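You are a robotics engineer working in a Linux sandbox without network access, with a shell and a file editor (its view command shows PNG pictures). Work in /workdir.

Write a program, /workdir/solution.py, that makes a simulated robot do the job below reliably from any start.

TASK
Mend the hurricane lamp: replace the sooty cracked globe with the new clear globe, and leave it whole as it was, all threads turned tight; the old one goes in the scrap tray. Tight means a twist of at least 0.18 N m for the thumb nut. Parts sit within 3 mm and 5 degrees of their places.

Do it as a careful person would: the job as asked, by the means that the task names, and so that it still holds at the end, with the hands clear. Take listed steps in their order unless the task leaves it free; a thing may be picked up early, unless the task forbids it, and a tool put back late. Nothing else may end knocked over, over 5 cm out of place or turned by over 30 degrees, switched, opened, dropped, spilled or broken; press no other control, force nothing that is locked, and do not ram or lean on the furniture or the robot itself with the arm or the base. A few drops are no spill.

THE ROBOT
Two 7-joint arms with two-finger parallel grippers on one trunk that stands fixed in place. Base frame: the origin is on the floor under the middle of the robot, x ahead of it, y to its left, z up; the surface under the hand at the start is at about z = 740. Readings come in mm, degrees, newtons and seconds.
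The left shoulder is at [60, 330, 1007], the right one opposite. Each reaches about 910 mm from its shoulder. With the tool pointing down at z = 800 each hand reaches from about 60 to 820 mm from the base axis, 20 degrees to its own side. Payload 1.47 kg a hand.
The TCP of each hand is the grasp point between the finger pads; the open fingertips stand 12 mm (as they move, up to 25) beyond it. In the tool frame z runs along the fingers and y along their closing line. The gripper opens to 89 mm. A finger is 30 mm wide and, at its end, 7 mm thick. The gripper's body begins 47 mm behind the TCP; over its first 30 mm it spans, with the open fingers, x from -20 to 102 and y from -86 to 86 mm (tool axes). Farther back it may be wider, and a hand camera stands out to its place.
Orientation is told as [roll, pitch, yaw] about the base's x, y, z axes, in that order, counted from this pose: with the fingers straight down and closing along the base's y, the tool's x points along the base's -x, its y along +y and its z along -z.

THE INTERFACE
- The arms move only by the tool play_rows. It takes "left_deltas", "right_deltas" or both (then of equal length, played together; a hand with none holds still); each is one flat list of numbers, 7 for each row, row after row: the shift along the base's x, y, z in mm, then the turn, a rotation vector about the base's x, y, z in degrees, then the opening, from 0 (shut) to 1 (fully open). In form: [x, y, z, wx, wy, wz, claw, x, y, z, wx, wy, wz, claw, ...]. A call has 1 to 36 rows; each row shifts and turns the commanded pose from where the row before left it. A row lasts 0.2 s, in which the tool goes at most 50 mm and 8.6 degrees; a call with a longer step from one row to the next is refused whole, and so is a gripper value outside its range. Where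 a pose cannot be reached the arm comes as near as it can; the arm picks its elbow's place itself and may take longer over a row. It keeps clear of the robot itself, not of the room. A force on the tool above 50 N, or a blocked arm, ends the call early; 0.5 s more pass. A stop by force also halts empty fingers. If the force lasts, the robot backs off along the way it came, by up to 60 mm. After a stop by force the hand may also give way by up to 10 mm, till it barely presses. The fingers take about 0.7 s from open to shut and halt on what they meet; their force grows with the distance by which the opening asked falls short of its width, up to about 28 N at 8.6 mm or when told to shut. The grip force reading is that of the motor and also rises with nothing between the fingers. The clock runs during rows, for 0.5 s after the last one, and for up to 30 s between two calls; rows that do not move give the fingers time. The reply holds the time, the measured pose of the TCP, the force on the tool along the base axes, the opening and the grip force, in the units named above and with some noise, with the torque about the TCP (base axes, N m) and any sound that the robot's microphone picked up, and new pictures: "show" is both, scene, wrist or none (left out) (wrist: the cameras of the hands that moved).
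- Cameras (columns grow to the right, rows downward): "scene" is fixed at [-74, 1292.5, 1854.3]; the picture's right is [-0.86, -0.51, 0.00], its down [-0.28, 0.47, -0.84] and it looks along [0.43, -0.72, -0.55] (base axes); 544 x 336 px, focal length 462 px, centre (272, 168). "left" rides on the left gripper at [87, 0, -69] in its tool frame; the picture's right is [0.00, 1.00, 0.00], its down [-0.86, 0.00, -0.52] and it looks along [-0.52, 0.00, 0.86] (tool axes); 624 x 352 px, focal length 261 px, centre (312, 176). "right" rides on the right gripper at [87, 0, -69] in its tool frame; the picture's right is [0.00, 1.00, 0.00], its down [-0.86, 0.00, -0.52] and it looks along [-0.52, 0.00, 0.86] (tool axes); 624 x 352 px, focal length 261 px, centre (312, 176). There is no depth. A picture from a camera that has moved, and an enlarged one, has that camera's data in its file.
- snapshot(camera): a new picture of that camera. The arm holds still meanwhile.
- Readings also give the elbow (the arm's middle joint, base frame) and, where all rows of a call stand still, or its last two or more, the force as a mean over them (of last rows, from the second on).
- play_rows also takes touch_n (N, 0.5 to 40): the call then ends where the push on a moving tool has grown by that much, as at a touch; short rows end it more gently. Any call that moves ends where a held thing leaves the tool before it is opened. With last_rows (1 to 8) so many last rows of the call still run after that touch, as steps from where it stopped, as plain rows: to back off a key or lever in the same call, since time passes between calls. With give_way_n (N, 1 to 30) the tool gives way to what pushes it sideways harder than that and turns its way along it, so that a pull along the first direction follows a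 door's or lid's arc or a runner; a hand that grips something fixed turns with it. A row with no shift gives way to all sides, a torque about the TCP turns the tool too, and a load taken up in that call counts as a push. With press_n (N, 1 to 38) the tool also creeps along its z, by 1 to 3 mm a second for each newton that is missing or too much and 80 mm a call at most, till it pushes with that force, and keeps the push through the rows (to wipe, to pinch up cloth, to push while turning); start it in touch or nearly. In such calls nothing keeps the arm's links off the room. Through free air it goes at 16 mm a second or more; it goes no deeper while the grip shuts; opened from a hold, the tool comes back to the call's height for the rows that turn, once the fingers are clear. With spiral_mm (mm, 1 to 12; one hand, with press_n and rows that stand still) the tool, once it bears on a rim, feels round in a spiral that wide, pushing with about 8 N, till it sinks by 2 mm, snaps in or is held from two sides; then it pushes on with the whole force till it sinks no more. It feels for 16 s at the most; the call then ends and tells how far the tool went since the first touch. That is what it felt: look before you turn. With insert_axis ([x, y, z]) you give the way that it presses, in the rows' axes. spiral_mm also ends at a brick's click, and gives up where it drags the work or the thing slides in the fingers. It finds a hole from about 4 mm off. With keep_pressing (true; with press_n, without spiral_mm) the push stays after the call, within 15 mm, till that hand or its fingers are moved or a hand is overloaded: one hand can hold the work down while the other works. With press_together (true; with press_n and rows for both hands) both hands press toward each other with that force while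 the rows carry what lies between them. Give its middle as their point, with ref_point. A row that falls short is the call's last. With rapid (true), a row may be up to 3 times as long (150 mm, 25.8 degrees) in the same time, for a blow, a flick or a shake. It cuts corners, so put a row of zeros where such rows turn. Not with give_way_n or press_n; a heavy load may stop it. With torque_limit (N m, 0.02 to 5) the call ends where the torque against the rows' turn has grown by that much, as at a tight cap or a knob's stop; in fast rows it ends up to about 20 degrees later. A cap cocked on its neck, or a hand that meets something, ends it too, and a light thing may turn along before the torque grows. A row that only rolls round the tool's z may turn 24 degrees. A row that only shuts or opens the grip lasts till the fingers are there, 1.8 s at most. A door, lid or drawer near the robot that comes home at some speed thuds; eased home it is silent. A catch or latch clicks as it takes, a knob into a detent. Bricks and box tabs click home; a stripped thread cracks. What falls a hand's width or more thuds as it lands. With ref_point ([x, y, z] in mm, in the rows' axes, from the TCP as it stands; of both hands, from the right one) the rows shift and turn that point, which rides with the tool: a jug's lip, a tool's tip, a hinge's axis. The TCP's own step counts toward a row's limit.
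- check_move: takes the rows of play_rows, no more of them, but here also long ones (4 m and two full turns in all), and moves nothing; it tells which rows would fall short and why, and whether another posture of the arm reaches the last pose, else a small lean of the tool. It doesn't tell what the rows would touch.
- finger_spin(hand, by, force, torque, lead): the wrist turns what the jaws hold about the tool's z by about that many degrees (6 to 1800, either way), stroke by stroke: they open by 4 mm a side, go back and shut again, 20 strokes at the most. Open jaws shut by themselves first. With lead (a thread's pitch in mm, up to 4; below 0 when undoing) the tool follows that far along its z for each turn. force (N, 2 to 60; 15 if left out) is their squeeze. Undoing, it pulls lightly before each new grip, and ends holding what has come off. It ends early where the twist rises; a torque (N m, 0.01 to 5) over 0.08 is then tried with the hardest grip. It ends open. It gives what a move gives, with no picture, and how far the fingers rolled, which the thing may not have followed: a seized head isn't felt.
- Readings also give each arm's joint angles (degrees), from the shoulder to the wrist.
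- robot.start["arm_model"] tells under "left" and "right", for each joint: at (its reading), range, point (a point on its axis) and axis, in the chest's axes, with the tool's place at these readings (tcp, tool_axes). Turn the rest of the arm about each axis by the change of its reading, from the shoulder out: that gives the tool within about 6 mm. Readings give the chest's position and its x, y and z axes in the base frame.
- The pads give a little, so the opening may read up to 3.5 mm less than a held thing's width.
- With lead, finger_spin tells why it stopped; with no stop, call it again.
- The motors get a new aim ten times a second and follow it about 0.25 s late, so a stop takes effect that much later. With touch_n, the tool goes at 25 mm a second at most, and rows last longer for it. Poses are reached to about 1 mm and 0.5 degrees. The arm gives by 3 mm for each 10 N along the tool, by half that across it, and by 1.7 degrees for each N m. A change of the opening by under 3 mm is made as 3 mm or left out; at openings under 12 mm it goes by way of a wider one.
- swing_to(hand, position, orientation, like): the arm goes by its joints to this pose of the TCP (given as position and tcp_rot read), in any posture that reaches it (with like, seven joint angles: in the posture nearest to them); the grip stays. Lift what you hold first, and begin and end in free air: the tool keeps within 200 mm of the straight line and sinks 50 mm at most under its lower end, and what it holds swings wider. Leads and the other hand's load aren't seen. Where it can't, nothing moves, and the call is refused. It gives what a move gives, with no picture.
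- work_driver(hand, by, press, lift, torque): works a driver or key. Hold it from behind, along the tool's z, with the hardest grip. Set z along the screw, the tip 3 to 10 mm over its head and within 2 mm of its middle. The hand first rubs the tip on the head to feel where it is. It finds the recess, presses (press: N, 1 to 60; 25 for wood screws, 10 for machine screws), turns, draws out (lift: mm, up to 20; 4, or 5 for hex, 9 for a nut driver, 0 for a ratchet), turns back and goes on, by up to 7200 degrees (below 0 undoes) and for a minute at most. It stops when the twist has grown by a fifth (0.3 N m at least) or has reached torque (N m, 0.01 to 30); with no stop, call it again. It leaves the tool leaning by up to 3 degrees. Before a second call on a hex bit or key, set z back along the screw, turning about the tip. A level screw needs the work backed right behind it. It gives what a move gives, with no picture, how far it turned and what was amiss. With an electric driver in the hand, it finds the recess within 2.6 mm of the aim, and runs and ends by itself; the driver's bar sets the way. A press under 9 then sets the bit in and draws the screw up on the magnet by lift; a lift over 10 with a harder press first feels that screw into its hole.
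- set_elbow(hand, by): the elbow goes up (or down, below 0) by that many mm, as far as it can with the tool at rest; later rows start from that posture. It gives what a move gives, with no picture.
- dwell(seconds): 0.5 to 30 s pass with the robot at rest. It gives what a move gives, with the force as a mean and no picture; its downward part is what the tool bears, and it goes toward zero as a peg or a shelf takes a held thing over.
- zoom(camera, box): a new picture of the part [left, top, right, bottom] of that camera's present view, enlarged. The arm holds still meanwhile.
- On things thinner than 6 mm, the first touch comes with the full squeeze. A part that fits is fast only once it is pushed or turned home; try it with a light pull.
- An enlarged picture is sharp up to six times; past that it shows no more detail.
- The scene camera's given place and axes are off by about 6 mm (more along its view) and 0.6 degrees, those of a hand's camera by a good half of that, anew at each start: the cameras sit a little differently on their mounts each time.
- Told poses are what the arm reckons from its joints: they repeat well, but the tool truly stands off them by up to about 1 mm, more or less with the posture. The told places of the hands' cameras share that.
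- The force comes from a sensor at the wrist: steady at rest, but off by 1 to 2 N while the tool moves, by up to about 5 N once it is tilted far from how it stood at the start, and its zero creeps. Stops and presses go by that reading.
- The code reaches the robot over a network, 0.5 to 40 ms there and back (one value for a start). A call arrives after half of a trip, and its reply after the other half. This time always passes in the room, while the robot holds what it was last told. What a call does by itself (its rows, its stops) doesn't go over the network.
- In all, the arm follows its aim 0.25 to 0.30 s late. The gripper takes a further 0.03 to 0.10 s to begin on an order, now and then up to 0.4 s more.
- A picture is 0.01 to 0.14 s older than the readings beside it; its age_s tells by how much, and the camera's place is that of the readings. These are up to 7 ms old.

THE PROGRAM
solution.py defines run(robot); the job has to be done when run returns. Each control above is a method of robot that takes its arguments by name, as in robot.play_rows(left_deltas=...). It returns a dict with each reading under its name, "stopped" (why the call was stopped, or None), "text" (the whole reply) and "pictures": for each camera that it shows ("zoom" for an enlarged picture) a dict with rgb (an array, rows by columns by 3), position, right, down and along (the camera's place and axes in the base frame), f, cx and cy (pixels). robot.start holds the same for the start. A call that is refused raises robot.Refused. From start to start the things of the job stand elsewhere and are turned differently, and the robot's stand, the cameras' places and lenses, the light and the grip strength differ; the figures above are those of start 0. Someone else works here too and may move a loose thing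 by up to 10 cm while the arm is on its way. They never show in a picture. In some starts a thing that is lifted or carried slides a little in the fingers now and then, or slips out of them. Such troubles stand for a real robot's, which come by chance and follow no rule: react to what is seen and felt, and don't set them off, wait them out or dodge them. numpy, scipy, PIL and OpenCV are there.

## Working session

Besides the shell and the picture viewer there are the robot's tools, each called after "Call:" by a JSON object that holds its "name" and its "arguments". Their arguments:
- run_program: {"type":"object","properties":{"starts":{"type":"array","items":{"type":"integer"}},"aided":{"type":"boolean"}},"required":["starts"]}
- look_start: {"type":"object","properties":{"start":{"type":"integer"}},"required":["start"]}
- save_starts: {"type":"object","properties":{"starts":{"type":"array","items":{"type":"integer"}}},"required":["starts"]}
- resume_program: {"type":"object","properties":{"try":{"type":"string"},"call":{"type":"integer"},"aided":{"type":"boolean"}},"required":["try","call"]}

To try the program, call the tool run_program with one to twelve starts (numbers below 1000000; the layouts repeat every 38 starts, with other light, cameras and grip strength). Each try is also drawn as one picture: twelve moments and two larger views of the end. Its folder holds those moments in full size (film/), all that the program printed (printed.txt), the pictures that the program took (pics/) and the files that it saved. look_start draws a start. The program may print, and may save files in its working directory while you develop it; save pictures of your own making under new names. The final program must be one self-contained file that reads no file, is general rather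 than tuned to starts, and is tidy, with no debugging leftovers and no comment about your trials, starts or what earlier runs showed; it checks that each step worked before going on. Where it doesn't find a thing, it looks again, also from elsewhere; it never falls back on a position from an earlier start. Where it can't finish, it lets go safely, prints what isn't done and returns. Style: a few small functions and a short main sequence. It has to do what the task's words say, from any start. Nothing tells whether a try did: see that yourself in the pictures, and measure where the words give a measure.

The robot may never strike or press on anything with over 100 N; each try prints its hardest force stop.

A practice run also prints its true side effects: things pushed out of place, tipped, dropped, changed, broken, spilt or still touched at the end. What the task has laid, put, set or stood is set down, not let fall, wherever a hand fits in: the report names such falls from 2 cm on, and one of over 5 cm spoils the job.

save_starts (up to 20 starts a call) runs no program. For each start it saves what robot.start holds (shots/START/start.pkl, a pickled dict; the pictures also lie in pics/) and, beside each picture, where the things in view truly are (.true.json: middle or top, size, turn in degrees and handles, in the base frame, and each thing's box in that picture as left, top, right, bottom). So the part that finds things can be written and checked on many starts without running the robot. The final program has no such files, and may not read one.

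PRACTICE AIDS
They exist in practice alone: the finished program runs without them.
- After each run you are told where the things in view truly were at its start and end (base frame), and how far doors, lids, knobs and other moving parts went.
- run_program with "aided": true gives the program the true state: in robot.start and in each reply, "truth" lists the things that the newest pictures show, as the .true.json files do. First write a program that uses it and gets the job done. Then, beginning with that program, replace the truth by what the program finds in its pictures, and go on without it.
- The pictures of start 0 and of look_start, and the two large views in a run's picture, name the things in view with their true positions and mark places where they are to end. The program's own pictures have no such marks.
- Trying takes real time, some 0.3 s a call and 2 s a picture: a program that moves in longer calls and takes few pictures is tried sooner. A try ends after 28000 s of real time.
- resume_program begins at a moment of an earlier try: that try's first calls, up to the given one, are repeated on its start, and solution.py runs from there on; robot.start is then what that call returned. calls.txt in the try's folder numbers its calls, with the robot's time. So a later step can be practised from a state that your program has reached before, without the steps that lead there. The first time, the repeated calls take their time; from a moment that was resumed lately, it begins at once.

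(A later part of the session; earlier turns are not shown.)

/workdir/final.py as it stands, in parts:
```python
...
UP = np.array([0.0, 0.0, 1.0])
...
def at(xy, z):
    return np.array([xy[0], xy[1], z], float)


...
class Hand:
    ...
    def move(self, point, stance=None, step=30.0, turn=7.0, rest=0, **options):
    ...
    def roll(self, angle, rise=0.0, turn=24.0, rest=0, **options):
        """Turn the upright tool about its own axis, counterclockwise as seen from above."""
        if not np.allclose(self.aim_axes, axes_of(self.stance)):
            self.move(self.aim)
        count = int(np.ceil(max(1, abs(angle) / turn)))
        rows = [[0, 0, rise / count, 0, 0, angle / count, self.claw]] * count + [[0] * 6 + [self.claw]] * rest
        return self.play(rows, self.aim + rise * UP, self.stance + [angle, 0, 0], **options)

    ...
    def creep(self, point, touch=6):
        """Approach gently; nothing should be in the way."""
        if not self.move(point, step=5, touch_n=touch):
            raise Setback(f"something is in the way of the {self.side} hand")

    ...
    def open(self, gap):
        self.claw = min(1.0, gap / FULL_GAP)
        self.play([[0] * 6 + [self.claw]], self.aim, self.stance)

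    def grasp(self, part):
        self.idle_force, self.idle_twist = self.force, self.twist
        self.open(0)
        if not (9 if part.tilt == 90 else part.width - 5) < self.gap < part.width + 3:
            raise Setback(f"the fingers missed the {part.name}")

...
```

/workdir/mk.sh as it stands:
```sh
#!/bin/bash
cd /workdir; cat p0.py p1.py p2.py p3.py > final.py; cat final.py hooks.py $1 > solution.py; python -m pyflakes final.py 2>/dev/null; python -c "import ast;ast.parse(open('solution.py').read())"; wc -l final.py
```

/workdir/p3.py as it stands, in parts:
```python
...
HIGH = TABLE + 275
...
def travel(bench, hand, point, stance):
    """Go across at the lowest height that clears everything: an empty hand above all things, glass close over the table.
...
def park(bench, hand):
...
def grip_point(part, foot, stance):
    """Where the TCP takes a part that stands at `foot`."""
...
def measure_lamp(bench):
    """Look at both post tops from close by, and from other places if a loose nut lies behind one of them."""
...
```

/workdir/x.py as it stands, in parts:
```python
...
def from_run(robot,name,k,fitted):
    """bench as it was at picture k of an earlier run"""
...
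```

Call:
{"name": "run_program", "arguments": {"starts": [1000,1001,1002,1003,1004,1005,1006,1007,1008,1009,1010,1011]}}

```text
start 1000: the program ran to its end; ended at 930 s after 584 calls; force stops 0; side effects: none; picture: runs/067_start1000/film.png
truly, at the start (base frame, mm): lamp tank middle [583.0, 226.0, 831.0], turned -63.0 degrees; clear globe middle [445.0, 10.0, 795.0], turned 164.0 degrees; lamp crown middle [583.0, 226.0, 934.0], turned -63.0 degrees; thumb nut middle [552.0, 287.0, 918.0], turned -63.0 degrees; thumb nut middle [613.0, 166.0, 918.0], turned -63.0 degrees; sooty cracked globe middle [583.0, 226.0, 851.0], turned -63.0 degrees; scrap tray top [658.0, -18.0, 744.0], turned 66.0 degrees; scrap tray middle [658.0, -18.0, 752.0], turned 66.0 degrees
truly, at the end (base frame, mm): lamp tank middle [583.0, 228.0, 831.0], turned -62.0 degrees; clear globe middle [583.0, 229.0, 851.0], turned -178.0 degrees; lamp crown middle [583.0, 228.0, 934.0], turned -61.0 degrees; thumb nut middle [551.0, 288.0, 918.0], turned 87.0 degrees; thumb nut middle [615.0, 169.0, 918.0], turned 67.0 degrees; sooty cracked globe middle [658.0, -16.0, 799.0], turned -70.0 degrees; scrap tray top [658.0, -18.0, 744.0], turned 66.0 degrees; perch ring middle [615.0, 570.0, 746.0], turned -90.0 degrees
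fit crown: the crown is not where it was
The lamp is mended.

start 1001: the program ran to its end; ended at 960 s after 593 calls; force stops 0; side effects: none; picture: runs/067_start1001/film.png
truly, at the start (base frame, mm): lamp tank middle [573.0, 140.0, 831.0], turned -88.0 degrees; clear globe middle [514.0, -69.0, 795.0], turned -61.0 degrees; lamp crown middle [573.0, 140.0, 934.0], turned -88.0 degrees; thumb nut middle [571.0, 208.0, 918.0], turned -88.0 degrees; thumb nut middle [575.0, 72.0, 918.0], turned -88.0 degrees; sooty cracked globe middle [573.0, 140.0, 851.0], turned -88.0 degrees; scrap tray top [678.0, -47.0, 744.0], turned -99.0 degrees
truly, at the end (base frame, mm): lamp tank middle [573.0, 139.0, 831.0], turned -87.0 degrees; clear globe middle [573.0, 139.0, 851.0], turned -61.0 degrees; lamp crown middle [573.0, 139.0, 934.0], turned -87.0 degrees; thumb nut middle [569.0, 207.0, 918.0], turned -11.0 degrees; thumb nut middle [576.0, 71.0, 918.0], turned 68.0 degrees; sooty cracked globe middle [681.0, -47.0, 799.0], turned -67.0 degrees; scrap tray top [678.0, -47.0, 744.0], turned -99.0 degrees; perch ring middle [615.0, 520.0, 746.0], turned -90.0 degrees
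remove nut: the thumb nut slipped out of the fingers
The lamp is mended.

start 1002: the program ran to its end; ended at 914 s after 586 calls; force stops 0; side effects: none; picture: runs/067_start1002/film.png
truly, at the start (base frame, mm): lamp tank middle [554.0, 176.0, 831.0], turned -6.0 degrees; clear globe middle [551.0, 26.0, 795.0], turned -34.0 degrees; lamp crown middle [554.0, 176.0, 934.0], turned -6.0 degrees; thumb nut middle [486.0, 183.0, 918.0], turned -6.0 degrees; thumb nut middle [621.0, 169.0, 918.0], turned -6.0 degrees; sooty cracked globe middle [554.0, 176.0, 851.0], turned -6.0 degrees; scrap tray top [716.0, -25.0, 744.0], turned -66.0 degrees
truly, at the end (base frame, mm): lamp tank middle [550.0, 184.0, 831.0], turned -12.0 degrees; clear globe middle [550.0, 184.0, 851.0], turned -24.0 degrees; lamp crown middle [549.0, 184.0, 934.0], turned -12.0 degrees; thumb nut middle [483.0, 198.0, 918.0], turned 117.0 degrees; thumb nut middle [616.0, 169.0, 918.0], turned 106.0 degrees; sooty cracked globe middle [717.0, -25.0, 799.0], turned -18.0 degrees; perch ring middle [615.0, 570.0, 746.0], turned -90.0 degrees
The lamp is mended.

start 1003: the program ran to its end; ended at 994 s after 621 calls; force stops 0; side effects: none; picture: runs/067_start1003/film.png
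truly, at the start (base frame, mm): lamp tank middle [599.0, 216.0, 831.0], turned -29.0 degrees; clear globe middle [579.0, -23.0, 795.0], turned -86.0 degrees; lamp crown middle [599.0, 216.0, 934.0], turned -29.0 degrees; thumb nut middle [540.0, 249.0, 918.0], turned -29.0 degrees; thumb nut middle [658.0, 182.0, 918.0], turned -29.0 degrees; sooty cracked globe middle [599.0, 216.0, 851.0], turned -29.0 degrees; scrap tray top [742.0, 4.0, 744.0], turned 15.0 degrees
truly, at the end (base frame, mm): lamp tank middle [600.0, 213.0, 831.0], turned -27.0 degrees; clear globe middle [600.0, 213.0, 851.0], turned -60.0 degrees; lamp crown middle [600.0, 214.0, 934.0], turned -27.0 degrees; thumb nut middle [539.0, 245.0, 918.0], turned 128.0 degrees; thumb nut middle [660.0, 182.0, 918.0], turned 121.0 degrees; sooty cracked globe middle [743.0, 3.0, 799.0], turned -40.0 degrees
fit new globe: the new globe slipped out of the fingers
The lamp is mended.

start 1004: the program ran to its end; ended at 886 s after 561 calls; force stops 0; side effects: none; picture: runs/067_start1004/film.png
truly, at the start (base frame, mm): lamp tank middle [553.0, 185.0, 831.0], turned -63.0 degrees; clear globe middle [763.0, 126.0, 795.0], turned -142.0 degrees; lamp crown middle [553.0, 185.0, 934.0], turned -63.0 degrees; thumb nut middle [522.0, 246.0, 918.0], turned -63.0 degrees; thumb nut middle [584.0, 125.0, 918.0], turned -63.0 degrees; sooty cracked globe middle [553.0, 185.0, 851.0], turned -63.0 degrees; scrap tray top [727.0, -50.0, 744.0], turned -67.0 degrees
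truly, at the end (base frame, mm): lamp tank middle [554.0, 185.0, 831.0], turned -60.0 degrees; clear globe middle [554.0, 184.0, 851.0], turned -154.0 degrees; lamp crown middle [554.0, 185.0, 934.0], turned -59.0 degrees; thumb nut middle [519.0, 244.0, 918.0], turned 86.0 degrees; thumb nut middle [588.0, 126.0, 918.0], turned 72.0 degrees; sooty cracked globe middle [723.0, -41.0, 799.0], turned -62.0 degrees
The lamp is mended.

start 1005: the program ran to its end; ended at 1306 s after 797 calls; force stops 0; side effects: none; picture: runs/067_start1005/film.png
truly, at the start (base frame, mm): lamp tank middle [704.0, 209.0, 831.0], turned -132.0 degrees; clear globe middle [492.0, 81.0, 795.0], turned -61.0 degrees; lamp crown middle [704.0, 209.0, 934.0], turned -132.0 degrees; thumb nut middle [749.0, 259.0, 918.0], turned -132.0 degrees; thumb nut middle [658.0, 158.0, 918.0], turned -132.0 degrees; sooty cracked globe middle [704.0, 209.0, 851.0], turned -132.0 degrees; scrap tray top [415.0, -109.0, 744.0], turned 80.0 degrees; scrap tray middle [415.0, -109.0, 752.0], turned 80.0 degrees
truly, at the end (base frame, mm): lamp tank middle [702.0, 205.0, 831.0], turned -133.0 degrees; clear globe middle [702.0, 204.0, 851.0], turned -30.0 degrees; lamp crown middle [702.0, 205.0, 934.0], turned -133.0 degrees; thumb nut middle [749.0, 255.0, 918.0], turned -65.0 degrees; thumb nut middle [656.0, 156.0, 918.0], turned -75.0 degrees; sooty cracked globe middle [414.0, -110.0, 799.0], turned 170.0 degrees; scrap tray top [415.0, -109.0, 744.0], turned 80.0 degrees; perch ring middle [618.0, 511.0, 746.0], turned -90.0 degrees
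remove nut: the thumb nut slipped out of the fingers
remove nut: the thumb nut slipped out of the fingers
start nut: the thumb nut does not go down over the stud
start nut: the thumb nut slipped out of the fingers
The lamp is mended.

start 1006: the program ran to its end; ended at 931 s after 581 calls; force stops 0; side effects: none; picture: runs/067_start1006/film.png
truly, at the start (base frame, mm): lamp tank middle [572.0, 145.0, 831.0], turned -88.0 degrees; clear globe middle [534.0, -19.0, 795.0], turned 136.0 degrees; lamp crown middle [572.0, 145.0, 934.0], turned -88.0 degrees; thumb nut middle [570.0, 213.0, 918.0], turned -88.0 degrees; thumb nut middle [574.0, 77.0, 918.0], turned -88.0 degrees; sooty cracked globe middle [572.0, 145.0, 851.0], turned -88.0 degrees; scrap tray top [767.0, -89.0, 744.0], turned 169.0 degrees
truly, at the end (base frame, mm): lamp tank middle [572.0, 146.0, 831.0], turned -86.0 degrees; clear globe middle [573.0, 146.0, 851.0], turned 131.0 degrees; lamp crown middle [572.0, 146.0, 934.0], turned -86.0 degrees; thumb nut middle [567.0, 214.0, 918.0], turned -16.0 degrees; thumb nut middle [577.0, 78.0, 918.0], turned 64.0 degrees; sooty cracked globe middle [767.0, -91.0, 799.0], turned -127.0 degrees
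The lamp is mended.

start 1007: the program ran to its end; ended at 943 s after 564 calls; force stops 0; side effects: none; picture: runs/067_start1007/film.png
truly, at the start (base frame, mm): lamp tank middle [602.0, 21.0, 831.0], turned -125.0 degrees; clear globe middle [491.0, -184.0, 795.0], turned 86.0 degrees; lamp crown middle [602.0, 21.0, 934.0], turned -125.0 degrees; thumb nut middle [641.0, 77.0, 918.0], turned -125.0 degrees; thumb nut middle [563.0, -34.0, 918.0], turned -125.0 degrees; sooty cracked globe middle [602.0, 21.0, 851.0], turned -125.0 degrees; scrap tray top [676.0, -224.0, 744.0], turned -93.0 degrees
truly, at the end (base frame, mm): lamp tank middle [605.0, 21.0, 831.0], turned -129.0 degrees; clear globe middle [606.0, 21.0, 851.0], turned 139.0 degrees; lamp crown middle [606.0, 21.0, 934.0], turned -129.0 degrees; thumb nut middle [648.0, 74.0, 918.0], turned 21.0 degrees; thumb nut middle [563.0, -32.0, 918.0], turned 8.0 degrees; sooty cracked globe middle [675.0, -227.0, 799.0], turned -147.0 degrees
The lamp is mended.

start 1008: the program ran to its end; ended at 961 s after 586 calls; force stops 0; side effects: none; picture: runs/067_start1008/film.png
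truly, at the start (base frame, mm): lamp tank middle [627.0, 142.0, 831.0], turned -49.0 degrees; clear globe middle [505.0, -29.0, 795.0], turned -117.0 degrees; lamp crown middle [627.0, 142.0, 934.0], turned -49.0 degrees; thumb nut middle [582.0, 193.0, 918.0], turned -49.0 degrees; thumb nut middle [671.0, 91.0, 918.0], turned -49.0 degrees; sooty cracked globe middle [627.0, 142.0, 851.0], turned -49.0 degrees; scrap tray top [692.0, -123.0, 744.0], turned -87.0 degrees
truly, at the end (base frame, mm): lamp tank middle [612.0, 131.0, 831.0], turned -32.0 degrees; clear globe middle [612.0, 130.0, 851.0], turned -99.0 degrees; lamp crown middle [612.0, 131.0, 934.0], turned -32.0 degrees; thumb nut middle [555.0, 168.0, 918.0], turned 116.0 degrees; thumb nut middle [670.0, 95.0, 918.0], turned 91.0 degrees; sooty cracked globe middle [693.0, -123.0, 799.0], turned -47.0 degrees; scrap tray top [692.0, -123.0, 744.0], turned -87.0 degrees; perch ring middle [615.0, 520.0, 746.0], turned -90.0 degrees
remove nut: the thumb nut is not where it was
The lamp is mended.

start 1009: the program ran to its end; ended at 867 s after 559 calls; force stops 0; side effects: none; picture: runs/067_start1009/film.png
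truly, at the start (base frame, mm): lamp tank middle [576.0, 185.0, 831.0], turned -88.0 degrees; clear globe middle [450.0, 2.0, 795.0], turned -80.0 degrees; lamp crown middle [576.0, 185.0, 934.0], turned -88.0 degrees; thumb nut middle [574.0, 252.0, 918.0], turned -88.0 degrees; thumb nut middle [578.0, 117.0, 918.0], turned -88.0 degrees; sooty cracked globe middle [576.0, 185.0, 851.0], turned -88.0 degrees; scrap tray top [670.0, 8.0, 744.0], turned -80.0 degrees
truly, at the end (base frame, mm): lamp tank middle [575.0, 189.0, 831.0], turned -90.0 degrees; clear globe middle [577.0, 189.0, 851.0], turned -88.0 degrees; lamp crown middle [575.0, 189.0, 934.0], turned -90.0 degrees; thumb nut middle [575.0, 257.0, 918.0], turned 38.0 degrees; thumb nut middle [576.0, 121.0, 918.0], turned 70.0 degrees; sooty cracked globe middle [669.0, 9.0, 799.0], turned -70.0 degrees; perch ring middle [565.0, 520.0, 746.0], turned -90.0 degrees
The lamp is mended.

start 1010: the program ran to its end; ended at 943 s after 605 calls; force stops 0; side effects: none; picture: runs/067_start1010/film.png
truly, at the start (base frame, mm): lamp tank middle [595.0, 72.0, 831.0], turned -93.0 degrees; clear globe middle [597.0, -113.0, 795.0], turned 11.0 degrees; lamp crown middle [595.0, 72.0, 934.0], turned -93.0 degrees; thumb nut middle [598.0, 140.0, 918.0], turned -93.0 degrees; thumb nut middle [592.0, 4.0, 918.0], turned -93.0 degrees; sooty cracked globe middle [595.0, 72.0, 851.0], turned -93.0 degrees; scrap tray top [776.0, -92.0, 744.0], turned -60.0 degrees
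truly, at the end (base frame, mm): lamp tank middle [597.0, 78.0, 831.0], turned -88.0 degrees; clear globe middle [598.0, 77.0, 851.0], turned 3.0 degrees; lamp crown middle [597.0, 78.0, 934.0], turned -88.0 degrees; thumb nut middle [595.0, 146.0, 918.0], turned -3.0 degrees; thumb nut middle [600.0, 10.0, 918.0], turned 58.0 degrees; sooty cracked globe middle [778.0, -89.0, 799.0], turned -123.0 degrees
The lamp is mended.

start 1011: the program ran to its end; ended at 910 s after 566 calls; force stops 0; side effects: none; picture: runs/067_start1011/film.png
truly, at the start (base frame, mm): lamp tank middle [658.0, 150.0, 831.0], turned -62.0 degrees; clear globe middle [494.0, -11.0, 795.0], turned 168.0 degrees; lamp crown middle [658.0, 150.0, 934.0], turned -62.0 degrees; thumb nut middle [627.0, 211.0, 918.0], turned -62.0 degrees; thumb nut middle [690.0, 90.0, 918.0], turned -62.0 degrees; sooty cracked globe middle [658.0, 150.0, 851.0], turned -62.0 degrees; scrap tray top [711.0, -110.0, 744.0], turned -89.0 degrees
truly, at the end (base frame, mm): lamp tank middle [657.0, 148.0, 831.0], turned -61.0 degrees; clear globe middle [658.0, 148.0, 851.0], turned -171.0 degrees; lamp crown middle [657.0, 148.0, 934.0], turned -61.0 degrees; thumb nut middle [624.0, 207.0, 918.0], turned 78.0 degrees; thumb nut middle [691.0, 88.0, 918.0], turned 72.0 degrees; sooty cracked globe middle [711.0, -113.0, 799.0], turned -57.0 degrees; scrap tray top [711.0, -110.0, 744.0], turned -89.0 degrees; perch ring middle [615.0, 520.0, 746.0], turned -90.0 degrees
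The lamp is mended.
```

View /workdir/runs/067_start1005/film.png

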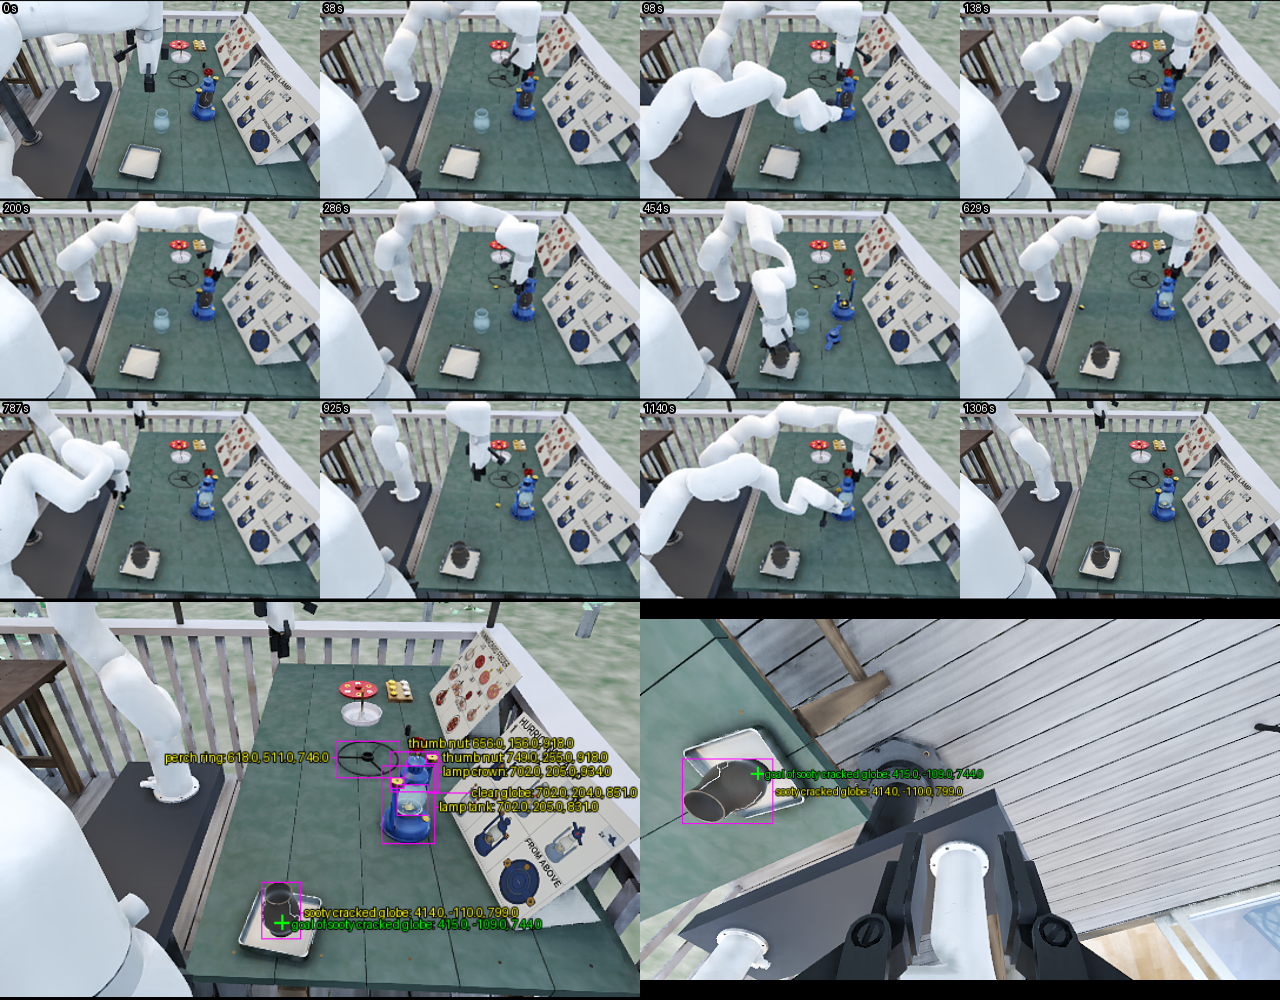

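```bash
cd /workdir; ./mk.sh; ls runs/067_start1005/pics | wc -l; grep -vE "play_rows$|snapshot|zoom|swing_to$" runs/067_start1005/calls.txt | head
```

```text
1461 final.py
180
```

Call:
{"name": "run_program", "arguments": {"starts": [1005,1008], "aided": true}}

```text
start 1005: the program ran to its end; ended at 907 s after 559 calls; force stops 0; side effects: none; picture: runs/068_start1005/film.png
truly, at the start (base frame, mm): lamp tank middle [704.0, 209.0, 831.0], turned -132.0 degrees; clear globe middle [492.0, 81.0, 795.0], turned -61.0 degrees; lamp crown middle [704.0, 209.0, 934.0], turned -132.0 degrees; thumb nut middle [749.0, 259.0, 918.0], turned -132.0 degrees; thumb nut middle [658.0, 158.0, 918.0], turned -132.0 degrees; sooty cracked globe middle [704.0, 209.0, 851.0], turned -132.0 degrees; scrap tray top [415.0, -109.0, 744.0], turned 80.0 degrees; scrap tray middle [415.0, -109.0, 752.0], turned 80.0 degrees
truly, at the end (base frame, mm): lamp tank middle [703.0, 203.0, 831.0], turned -134.0 degrees; clear globe middle [703.0, 204.0, 851.0], turned -26.0 degrees; lamp crown middle [703.0, 203.0, 934.0], turned -134.0 degrees; thumb nut middle [750.0, 252.0, 918.0], turned -2.0 degrees; thumb nut middle [656.0, 154.0, 918.0], turned -11.0 degrees; sooty cracked globe middle [414.0, -109.0, 799.0], turned 170.0 degrees; scrap tray top [415.0, -109.0, 744.0], turned 80.0 degrees; perch ring middle [615.0, 520.0, 746.0], turned -90.0 degrees
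The lamp is mended.

start 1008: the program ran to its end; ended at 891 s after 539 calls; force stops 0; side effects: none; picture: runs/068_start1008/film.png
truly, at the start (base frame, mm): lamp tank middle [627.0, 142.0, 831.0], turned -49.0 degrees; clear globe middle [505.0, -29.0, 795.0], turned -117.0 degrees; lamp crown middle [627.0, 142.0, 934.0], turned -49.0 degrees; thumb nut middle [582.0, 193.0, 918.0], turned -49.0 degrees; thumb nut middle [671.0, 91.0, 918.0], turned -49.0 degrees; sooty cracked globe middle [627.0, 142.0, 851.0], turned -49.0 degrees; scrap tray top [692.0, -123.0, 744.0], turned -87.0 degrees
truly, at the end (base frame, mm): lamp tank middle [624.0, 146.0, 831.0], turned -47.0 degrees; clear globe middle [625.0, 146.0, 851.0], turned -96.0 degrees; lamp crown middle [624.0, 146.0, 934.0], turned -47.0 degrees; thumb nut middle [578.0, 196.0, 918.0], turned 78.0 degrees; thumb nut middle [670.0, 96.0, 918.0], turned 87.0 degrees; sooty cracked globe middle [692.0, -123.0, 799.0], turned -63.0 degrees; scrap tray top [692.0, -123.0, 744.0], turned -87.0 degrees; perch ring middle [615.0, 520.0, 746.0], turned -90.0 degrees
The lamp is mended.
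```

```bash
cd /workdir; cp final.py solution.py; ls runs/067_start1005/pics | grep png | tr '\n' ' ' | cut -c1-1500; echo; ls runs/067_start1008/pics | grep png | head -32 | tr '\n' ' '; sed -n '/snapshot/p' runs/067_start1005/calls.txt | tr '\n' ';' | sed 's/ s snapshot//g' | cut -c1-900; echo;  sed -n '/snapshot/p' runs/067_start1008/calls.txt | tr '\n' ';' | sed 's/ s snapshot//g' | cut -c1-400
```

```text
000_left.png 000_right.png 000_scene.png 006_left.png 008_left.png 011_left.png 013_left.png 018_left.png 021_left.png 024_left.png 026_left.png 029_left.png 031_left.png 034_left.png 037_left.png 038_zoom.png 055_left.png 056_zoom.png 074_left.png 075_zoom.png 100_left.png 101_zoom.png 173_left.png 175_left.png 178_left.png 180_left.png 186_left.png 187_zoom.png 190_left.png 191_zoom.png 263_left.png 265_left.png 267_left.png 269_left.png 273_left.png 274_zoom.png 294_left.png 305_left.png 313_left.png 316_left.png 317_zoom.png 321_left.png 322_zoom.png 333_left.png 343_left.png 344_zoom.png 349_left.png 357_left.png 358_zoom.png 359_left.png 360_zoom.png 373_left.png 374_zoom.png 379_left.png 380_zoom.png 389_left.png 390_zoom.png 482_left.png 484_left.png 486_left.png 488_left.png 495_left.png 496_zoom.png 505_left.png 506_zoom.png 537_right.png 540_right.png 561_left.png 565_left.png 566_zoom.png 593_left.png 594_zoom.png 612_left.png 614_left.png 616_left.png 618_left.png 624_left.png 625_zoom.png 634_left.png 635_zoom.png 663_left.png 664_zoom.png 678_left.png 679_zoom.png 762_left.png 763_zoom.png 776_left.png 777_zoom.png 852_left.png 853_zoom.png 

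000_left.png 000_right.png 000_scene.png 006_left.png 008_left.png 011_left.png 013_left.png 018_left.png 020_left.png 022_left.png 024_left.png 027_left.png 029_left.png 032_left.png 035_left.png 036_zoom.png 053_left.png 054_zoom.png 069_left.png 070_zoom.png 095_left.png 096_zoom.png 168_left.png 180_left.png 182_left.png 184_left.png 186_left.png 192_left.png 193_zoom.png 263_left.png 264_zoom.png 284_left.png 5 8.8;7 10.3;9 13.1;11 14.6;15 20.2;18 22.1;20 27.1;22 28.2;24 32.4;26 36.7;28 37.7;30 53.5;44 80.1;60 100.1;81 133.3;145 234.2;147 235.6;149 238.5;151 239.9;156 260.6;160 262.3;227 362.3;229 363.8;231 366.6;233 368.2;236 386.3;256 423.3;266 441.4;273 456.8;276 461.2;281 469.4;292 483.4;302 497.9;307 509.7;315 522.5;317 522.8;330 536.9;336 550.0;346 564.3;435 684.4;437 685.8;439 688.6;441 690.1;447 716.6;457 734.0;487 788.6;490 790.2;510 836.9;514 849.0;541 913.6;559 934.9;561 936.3;563 939.1;565 940.6;571 966.7;580 978.7;609 1017.7;623 1044.7;705 1164.4;719 1189.2;793 1300.0;

5 8.6;7 10.1;9 12.9;11 14.3;15 19.8;17 21.0;19 23.6;21 24.4;23 28.6;25 32.8;27 33.7;29 50.7;43 77.3;56 95.0;77 127.2;139 239.3;150 251.9;152 253.3;154 256.1;156 257.5;161 277.4;226 388.4;245 424.2;254 437.8;261 453.3;264 458.9;269 468.8;279 481.0;289 496.6;304 517.2;309 527.8;317 540.6;319 540.9;332 554.7;338 569.7;348 587.4;374 631.8;383 644.7;407 680.9;421 707.1;491 817.7;505 842.0;582 955.4;
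```

```bash
cd /workdir; python - <<'E'
import cv2,numpy as np
L=[('1005',n) for n in('008_left','175_left','265_left','379_left','380_zoom','484_left')]+[('1008',n) for n in('035_left','168_left','180_left')]
ims=[]
for r,n in L:
    im=cv2.resize(cv2.imread(f'runs/067_start{r}/pics/{n}.png'),(500,282));cv2.putText(im,r+' '+n,(4,16),0,.55,(0,255,255),2);ims.append(im)
cv2.imwrite('v/a.png',np.vstack([np.hstack(ims[i:i+3]) for i in(0,3,6)]))
E
```

```text
(no output)
```

View /workdir/v/a.png

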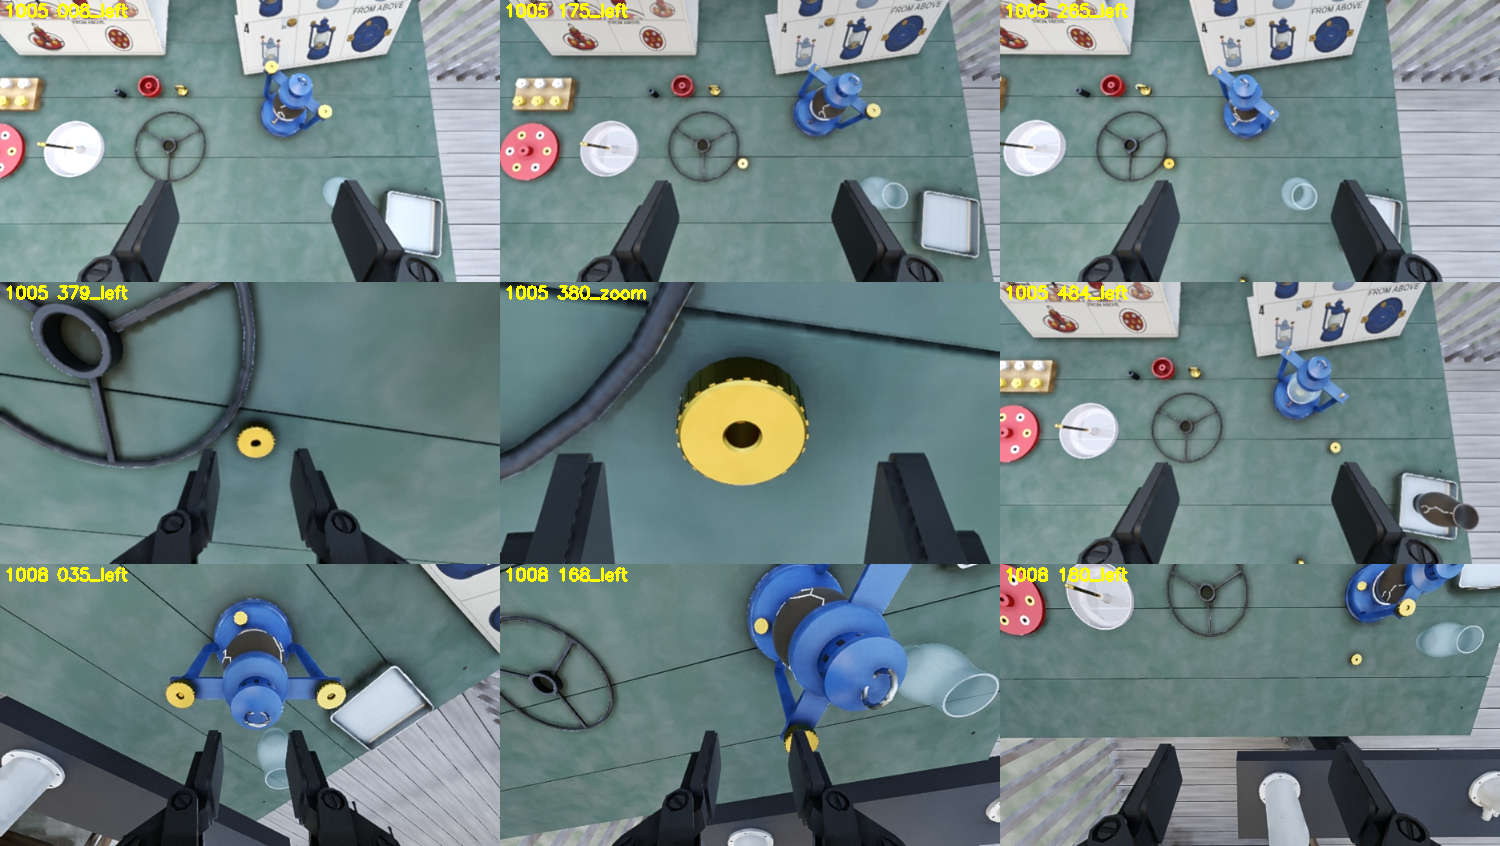

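```bash
cd /workdir; cat > e2.py <<'E'

@experiment
def run(robot):
    b=from_run(robot,'063_start193',74,['crown','new','n0','n1']);h=b.left;h.open(62)
    measure_lamp(b);travel(b,h,at(b.crown.foot,HIGH),h.stance)
    h.creep(grip_point(b.crown,b.crown.foot,h.stance));h.grasp(b.crown)
    h.roll(50,turn=4);h.open(62);h.move(h.aim+60*UP);park(b,h)
E
cat exp.py e2.py > x.py; ./mk.sh x.py
```

```text
1461 final.py
```

Call:
{"name": "resume_program", "arguments": {"try": "063_start193", "call": 591, "aided": true}}

```text
start 193: the program ran to its end; ended at 930 s after 21 calls; force stops 0; side effects: none; picture: runs/069_start193/film.png
truly, at the start (base frame, mm): lamp tank middle [513.0, 157.0, 831.0], turned -129.0 degrees; clear globe middle [378.0, -26.0, 795.0], turned 63.0 degrees; lamp crown middle [513.0, 157.0, 934.0], turned -129.0 degrees; thumb nut middle [556.0, 210.0, 918.0], turned -129.0 degrees; thumb nut middle [469.0, 105.0, 918.0], turned -129.0 degrees; sooty cracked globe middle [513.0, 157.0, 851.0], turned -129.0 degrees; scrap tray top [603.0, -135.0, 744.0], turned -148.0 degrees; scrap tray middle [603.0, -135.0, 752.0], turned -148.0 degrees
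truly, at the end (base frame, mm): lamp tank middle [512.0, 155.0, 831.0], turned -86.0 degrees; clear globe middle [511.0, 154.0, 851.0], turned 157.0 degrees; lamp crown middle [512.0, 155.0, 934.0], turned -86.0 degrees; thumb nut middle [507.0, 223.0, 918.0], turned 76.0 degrees; thumb nut middle [517.0, 87.0, 918.0], turned -14.0 degrees; sooty cracked globe middle [603.0, -137.0, 799.0], turned 172.0 degrees; scrap tray top [603.0, -135.0, 744.0], turned -148.0 degrees; perch ring middle [565.0, 470.0, 746.0], turned -90.0 degrees
```

```bash
cd /workdir; ./mk.sh; cp final.py solution.py; md5sum solution.py
```

```text
1461 final.py
31ad25fcce5c5f0b50249718faecc215  solution.py
```

Call:
{"name": "run_program", "arguments": {"starts": [1012,1013,1014,1015,1016,1017,1018,1019,1020,1021,1022,1023]}}

```text
start 1012: the program ran to its end; ended at 892 s after 581 calls; force stops 0; side effects: none; picture: runs/070_start1012/film.png
truly, at the start (base frame, mm): lamp tank middle [629.0, 234.0, 831.0], turned -95.0 degrees; clear globe middle [474.0, -10.0, 795.0], turned 179.0 degrees; lamp crown middle [629.0, 234.0, 934.0], turned -95.0 degrees; thumb nut middle [636.0, 301.0, 918.0], turned -95.0 degrees; thumb nut middle [623.0, 166.0, 918.0], turned -95.0 degrees; sooty cracked globe middle [629.0, 234.0, 851.0], turned -95.0 degrees; scrap tray top [795.0, -49.0, 744.0], turned 67.0 degrees
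truly, at the end (base frame, mm): lamp tank middle [632.0, 236.0, 831.0], turned -95.0 degrees; clear globe middle [632.0, 236.0, 851.0], turned 167.0 degrees; lamp crown middle [632.0, 236.0, 934.0], turned -95.0 degrees; thumb nut middle [638.0, 304.0, 918.0], turned 45.0 degrees; thumb nut middle [627.0, 168.0, 918.0], turned 25.0 degrees; sooty cracked globe middle [797.0, -50.0, 799.0], turned -51.0 degrees
The lamp is mended.

start 1013: the program ran to its end; ended at 870 s after 558 calls; force stops 0; side effects: none; picture: runs/070_start1013/film.png
truly, at the start (base frame, mm): lamp tank middle [480.0, 140.0, 831.0], turned -90.0 degrees; clear globe middle [541.0, -38.0, 795.0], turned 52.0 degrees; lamp crown middle [480.0, 140.0, 934.0], turned -90.0 degrees; thumb nut middle [480.0, 208.0, 918.0], turned -90.0 degrees; thumb nut middle [481.0, 72.0, 918.0], turned -90.0 degrees; sooty cracked globe middle [480.0, 140.0, 851.0], turned -90.0 degrees; scrap tray top [690.0, 44.0, 744.0], turned 7.0 degrees
truly, at the end (base frame, mm): lamp tank middle [485.0, 136.0, 831.0], turned -94.0 degrees; clear globe middle [485.0, 136.0, 851.0], turned 39.0 degrees; lamp crown middle [485.0, 136.0, 934.0], turned -94.0 degrees; thumb nut middle [489.0, 204.0, 918.0], turned 26.0 degrees; thumb nut middle [481.0, 68.0, 918.0], turned 59.0 degrees; sooty cracked globe middle [690.0, 44.0, 799.0], turned -68.0 degrees; perch ring middle [615.0, 570.0, 746.0], turned -90.0 degrees
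The lamp is mended.

start 1014: the program ran to its end; ended at 901 s after 564 calls; force stops 0; side effects: none; picture: runs/070_start1014/film.png
truly, at the start (base frame, mm): lamp tank middle [588.0, 301.0, 831.0], turned -114.0 degrees; clear globe middle [547.0, -67.0, 795.0], turned 11.0 degrees; lamp crown middle [588.0, 301.0, 934.0], turned -114.0 degrees; thumb nut middle [615.0, 363.0, 918.0], turned -114.0 degrees; thumb nut middle [561.0, 238.0, 918.0], turned -114.0 degrees; sooty cracked globe middle [588.0, 301.0, 851.0], turned -114.0 degrees; scrap tray top [749.0, -53.0, 744.0], turned -93.0 degrees
truly, at the end (base frame, mm): lamp tank middle [595.0, 296.0, 831.0], turned -117.0 degrees; clear globe middle [595.0, 295.0, 851.0], turned 71.0 degrees; lamp crown middle [595.0, 296.0, 934.0], turned -117.0 degrees; thumb nut middle [626.0, 356.0, 918.0], turned -1.0 degrees; thumb nut middle [563.0, 236.0, 918.0], turned 33.0 degrees; sooty cracked globe middle [751.0, -56.0, 799.0], turned 172.0 degrees
The lamp is mended.

start 1015: the program ran to its end; ended at 931 s after 575 calls; force stops 0; side effects: none; picture: runs/070_start1015/film.png
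truly, at the start (base frame, mm): lamp tank middle [671.0, 66.0, 831.0], turned -113.0 degrees; clear globe middle [469.0, -129.0, 795.0], turned 170.0 degrees; lamp crown middle [671.0, 66.0, 934.0], turned -113.0 degrees; thumb nut middle [698.0, 129.0, 918.0], turned -113.0 degrees; thumb nut middle [645.0, 3.0, 918.0], turned -113.0 degrees; sooty cracked globe middle [671.0, 66.0, 851.0], turned -113.0 degrees; scrap tray top [699.0, -141.0, 744.0], turned -104.0 degrees
truly, at the end (base frame, mm): lamp tank middle [670.0, 62.0, 831.0], turned -111.0 degrees; clear globe middle [670.0, 60.0, 851.0], turned 144.0 degrees; lamp crown middle [670.0, 62.0, 934.0], turned -111.0 degrees; thumb nut middle [695.0, 125.0, 918.0], turned 30.0 degrees; thumb nut middle [645.0, -1.0, 918.0], turned 15.0 degrees; sooty cracked globe middle [699.0, -144.0, 799.0], turned -63.0 degrees; perch ring middle [565.0, 470.0, 746.0], turned -90.0 degrees; feeder dish middle [555.0, 710.0, 800.0], turned -90.0 degrees
The lamp is mended.

start 1016: the program ran to its end; ended at 958 s after 600 calls; force stops 0; side effects: none; picture: runs/070_start1016/film.png
truly, at the start (base frame, mm): lamp tank middle [672.0, 84.0, 831.0], turned -106.0 degrees; clear globe middle [551.0, -98.0, 795.0], turned 152.0 degrees; lamp crown middle [672.0, 84.0, 934.0], turned -106.0 degrees; thumb nut middle [691.0, 149.0, 918.0], turned -106.0 degrees; thumb nut middle [653.0, 19.0, 918.0], turned -106.0 degrees; sooty cracked globe middle [672.0, 84.0, 851.0], turned -106.0 degrees; scrap tray top [754.0, -172.0, 744.0], turned -91.0 degrees
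truly, at the end (base frame, mm): lamp tank middle [671.0, 80.0, 831.0], turned -108.0 degrees; clear globe middle [672.0, 80.0, 851.0], turned 129.0 degrees; lamp crown middle [671.0, 80.0, 934.0], turned -108.0 degrees; thumb nut middle [692.0, 145.0, 918.0], turned 27.0 degrees; thumb nut middle [651.0, 16.0, 918.0], turned 16.0 degrees; sooty cracked globe middle [754.0, -177.0, 799.0], turned -136.0 degrees
The lamp is mended.

start 1017: the program ran to its end; ended at 876 s after 554 calls; force stops 0; side effects: none; picture: runs/070_start1017/film.png
truly, at the start (base frame, mm): lamp tank middle [590.0, 159.0, 831.0], turned -114.0 degrees; clear globe middle [350.0, -17.0, 795.0], turned -41.0 degrees; lamp crown middle [590.0, 159.0, 934.0], turned -114.0 degrees; thumb nut middle [618.0, 221.0, 918.0], turned -114.0 degrees; thumb nut middle [562.0, 97.0, 918.0], turned -114.0 degrees; sooty cracked globe middle [590.0, 159.0, 851.0], turned -114.0 degrees; scrap tray top [656.0, -37.0, 744.0], turned -83.0 degrees
truly, at the end (base frame, mm): lamp tank middle [595.0, 155.0, 831.0], turned -116.0 degrees; clear globe middle [595.0, 153.0, 851.0], turned 27.0 degrees; lamp crown middle [595.0, 155.0, 934.0], turned -116.0 degrees; thumb nut middle [626.0, 216.0, 918.0], turned 29.0 degrees; thumb nut middle [565.0, 94.0, 918.0], turned 25.0 degrees; sooty cracked globe middle [656.0, -37.0, 799.0], turned -177.0 degrees; perch ring middle [565.0, 570.0, 746.0], turned -90.0 degrees
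The lamp is mended.

start 1018: the program ran to its end; ended at 982 s after 636 calls; force stops 0; side effects: none; picture: runs/070_start1018/film.png
truly, at the start (base frame, mm): lamp tank middle [654.0, 287.0, 831.0], turned -96.0 degrees; clear globe middle [510.0, 26.0, 795.0], turned -105.0 degrees; lamp crown middle [654.0, 287.0, 934.0], turned -96.0 degrees; thumb nut middle [660.0, 354.0, 918.0], turned -96.0 degrees; thumb nut middle [647.0, 219.0, 918.0], turned -96.0 degrees; sooty cracked globe middle [654.0, 287.0, 851.0], turned -96.0 degrees; scrap tray top [731.0, 23.0, 744.0], turned -83.0 degrees
truly, at the end (base frame, mm): lamp tank middle [665.0, 277.0, 831.0], turned -104.0 degrees; clear globe middle [664.0, 277.0, 851.0], turned -137.0 degrees; lamp crown middle [665.0, 277.0, 934.0], turned -104.0 degrees; thumb nut middle [681.0, 343.0, 918.0], turned 36.0 degrees; thumb nut middle [649.0, 211.0, 918.0], turned 31.0 degrees; sooty cracked globe middle [731.0, 21.0, 799.0], turned -62.0 degrees; scrap tray top [731.0, 23.0, 744.0], turned -83.0 degrees
tighten nut: a thumb nut does not come tight
The lamp is mended.

start 1019: the program ran to its end; ended at 1009 s after 610 calls; force stops 0; side effects: none; picture: runs/070_start1019/film.png
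truly, at the start (base frame, mm): lamp tank middle [597.0, 44.0, 831.0], turned -96.0 degrees; clear globe middle [378.0, -46.0, 795.0], turned 136.0 degrees; lamp crown middle [597.0, 44.0, 934.0], turned -96.0 degrees; thumb nut middle [604.0, 112.0, 918.0], turned -96.0 degrees; thumb nut middle [590.0, -24.0, 918.0], turned -96.0 degrees; sooty cracked globe middle [597.0, 44.0, 851.0], turned -96.0 degrees; scrap tray top [623.0, -166.0, 744.0], turned -70.0 degrees
truly, at the end (base frame, mm): lamp tank middle [588.0, 14.0, 831.0], turned -92.0 degrees; clear globe middle [588.0, 13.0, 851.0], turned 135.0 degrees; lamp crown middle [588.0, 14.0, 934.0], turned -92.0 degrees; thumb nut middle [591.0, 82.0, 918.0], turned 105.0 degrees; thumb nut middle [586.0, -54.0, 918.0], turned 69.0 degrees; sooty cracked globe middle [623.0, -159.0, 799.0], turned -118.0 degrees; scrap tray top [623.0, -166.0, 744.0], turned -70.0 degrees; perch ring middle [565.0, 420.0, 746.0], turned -90.0 degrees; feeder dish middle [555.0, 660.0, 800.0], turned -90.0 degrees
fit new globe: the lamp is not where it was
The lamp is mended.

start 1020: the program ran to its end; ended at 940 s after 593 calls; force stops 0; side effects: none; picture: runs/070_start1020/film.png
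truly, at the start (base frame, mm): lamp tank middle [559.0, 273.0, 831.0], turned -85.0 degrees; clear globe middle [606.0, 121.0, 795.0], turned -77.0 degrees; lamp crown middle [559.0, 273.0, 934.0], turned -85.0 degrees; thumb nut middle [553.0, 341.0, 918.0], turned -85.0 degrees; thumb nut middle [565.0, 205.0, 918.0], turned -85.0 degrees; sooty cracked globe middle [559.0, 273.0, 851.0], turned -85.0 degrees; scrap tray top [794.0, 56.0, 744.0], turned -103.0 degrees
truly, at the end (base frame, mm): lamp tank middle [567.0, 267.0, 831.0], turned -94.0 degrees; clear globe middle [567.0, 266.0, 851.0], turned -100.0 degrees; lamp crown middle [567.0, 266.0, 934.0], turned -94.0 degrees; thumb nut middle [571.0, 334.0, 918.0], turned 25.0 degrees; thumb nut middle [563.0, 199.0, 918.0], turned 36.0 degrees; sooty cracked globe middle [793.0, 54.0, 799.0], turned -56.0 degrees
start nut: a stud is not in sight
The lamp is mended.

start 1021: the program ran to its end; ended at 897 s after 563 calls; force stops 0; side effects: none; picture: runs/070_start1021/film.png
truly, at the start (base frame, mm): lamp tank middle [647.0, 290.0, 831.0], turned -52.0 degrees; clear globe middle [421.0, 67.0, 795.0], turned 79.0 degrees; lamp crown middle [647.0, 290.0, 934.0], turned -52.0 degrees; thumb nut middle [605.0, 343.0, 918.0], turned -52.0 degrees; thumb nut middle [689.0, 236.0, 918.0], turned -52.0 degrees; sooty cracked globe middle [647.0, 290.0, 851.0], turned -52.0 degrees; scrap tray top [654.0, 25.0, 744.0], turned -1.0 degrees
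truly, at the end (base frame, mm): lamp tank middle [642.0, 290.0, 831.0], turned -46.0 degrees; clear globe middle [643.0, 289.0, 851.0], turned 113.0 degrees; lamp crown middle [642.0, 290.0, 934.0], turned -46.0 degrees; thumb nut middle [595.0, 339.0, 918.0], turned 98.0 degrees; thumb nut middle [690.0, 241.0, 918.0], turned 86.0 degrees; sooty cracked globe middle [654.0, 37.0, 799.0], turned -70.0 degrees; scrap tray top [654.0, 25.0, 744.0], turned -1.0 degrees; perch ring middle [565.0, 620.0, 746.0], turned -90.0 degrees
The lamp is mended.

start 1022: the program ran to its end; ended at 1036 s after 643 calls; force stops 0; side effects: none; picture: runs/070_start1022/film.png
truly, at the start (base frame, mm): lamp tank middle [417.0, 201.0, 831.0], turned -44.0 degrees; clear globe middle [383.0, 39.0, 795.0], turned -93.0 degrees; lamp crown middle [417.0, 201.0, 934.0], turned -44.0 degrees; thumb nut middle [368.0, 248.0, 918.0], turned -44.0 degrees; thumb nut middle [466.0, 154.0, 918.0], turned -44.0 degrees; sooty cracked globe middle [417.0, 201.0, 851.0], turned -44.0 degrees; scrap tray top [604.0, -49.0, 744.0], turned -74.0 degrees; scrap tray middle [604.0, -49.0, 752.0], turned -74.0 degrees
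truly, at the end (base frame, mm): lamp tank middle [413.0, 205.0, 831.0], turned -36.0 degrees; clear globe middle [414.0, 205.0, 851.0], turned -70.0 degrees; lamp crown middle [413.0, 205.0, 934.0], turned -36.0 degrees; thumb nut middle [359.0, 245.0, 918.0], turned 13.0 degrees; thumb nut middle [468.0, 164.0, 918.0], turned 118.0 degrees; sooty cracked globe middle [603.0, -50.0, 799.0], turned -49.0 degrees; scrap tray top [604.0, -49.0, 744.0], turned -74.0 degrees; perch ring middle [565.0, 570.0, 746.0], turned -90.0 degrees
remove nut: the thumb nut slipped out of the fingers
start nut: the thumb nut is out of reach
start nut: the thumb nut is out of reach
The lamp is mended.

start 1023: the program ran to its end; ended at 1565 s after 778 calls; force stops 0; side effects: none; picture: runs/070_start1023/film.png
truly, at the start (base frame, mm): lamp tank middle [543.0, 189.0, 831.0], turned -53.0 degrees; clear globe middle [416.0, -38.0, 795.0], turned -11.0 degrees; lamp crown middle [543.0, 189.0, 934.0], turned -53.0 degrees; thumb nut middle [501.0, 243.0, 918.0], turned -53.0 degrees; thumb nut middle [584.0, 135.0, 918.0], turned -53.0 degrees; sooty cracked globe middle [543.0, 189.0, 851.0], turned -53.0 degrees; scrap tray top [658.0, -76.0, 744.0], turned -50.0 degrees; perch ring middle [565.0, 520.0, 746.0], turned -90.0 degrees; hanging eye middle [720.0, 490.0, 764.0], turned -90.0 degrees; ant moat middle [730.0, 580.0, 752.0], turned -90.0 degrees
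truly, at the end (base frame, mm): lamp tank middle [548.0, 193.0, 831.0], turned -56.0 degrees; clear globe middle [549.0, 193.0, 851.0], turned 25.0 degrees; lamp crown middle [548.0, 193.0, 934.0], turned -56.0 degrees; thumb nut middle [501.0, 350.0, 747.0], turned -20.0 degrees; thumb nut middle [586.0, 137.0, 923.0], turned 134.0 degrees; sooty cracked globe middle [660.0, -79.0, 799.0], turned -71.0 degrees
remove nut: the thumb nut slipped out of the fingers
fit crown: the crown is not where it was
start nut: the thumb nut does not come to rest where it should
start nut: the thumb nut slipped out of the fingers
start nut: the left hand fell short
start nut: the thumb nut is out of reach
start nut: the thumb nut is out of reach
start nut: the thumb nut is not in sight
start nut: the thumb nut is out of reach
start nut: the thumb nut is out of reach
start nut: the thumb nut is not in sight
start nut: the thumb nut is out of reach
start nut: the thumb nut is out of reach
start nut: the thumb nut is not in sight
Not done: start nut, tighten nut, tighten nut, finish
```

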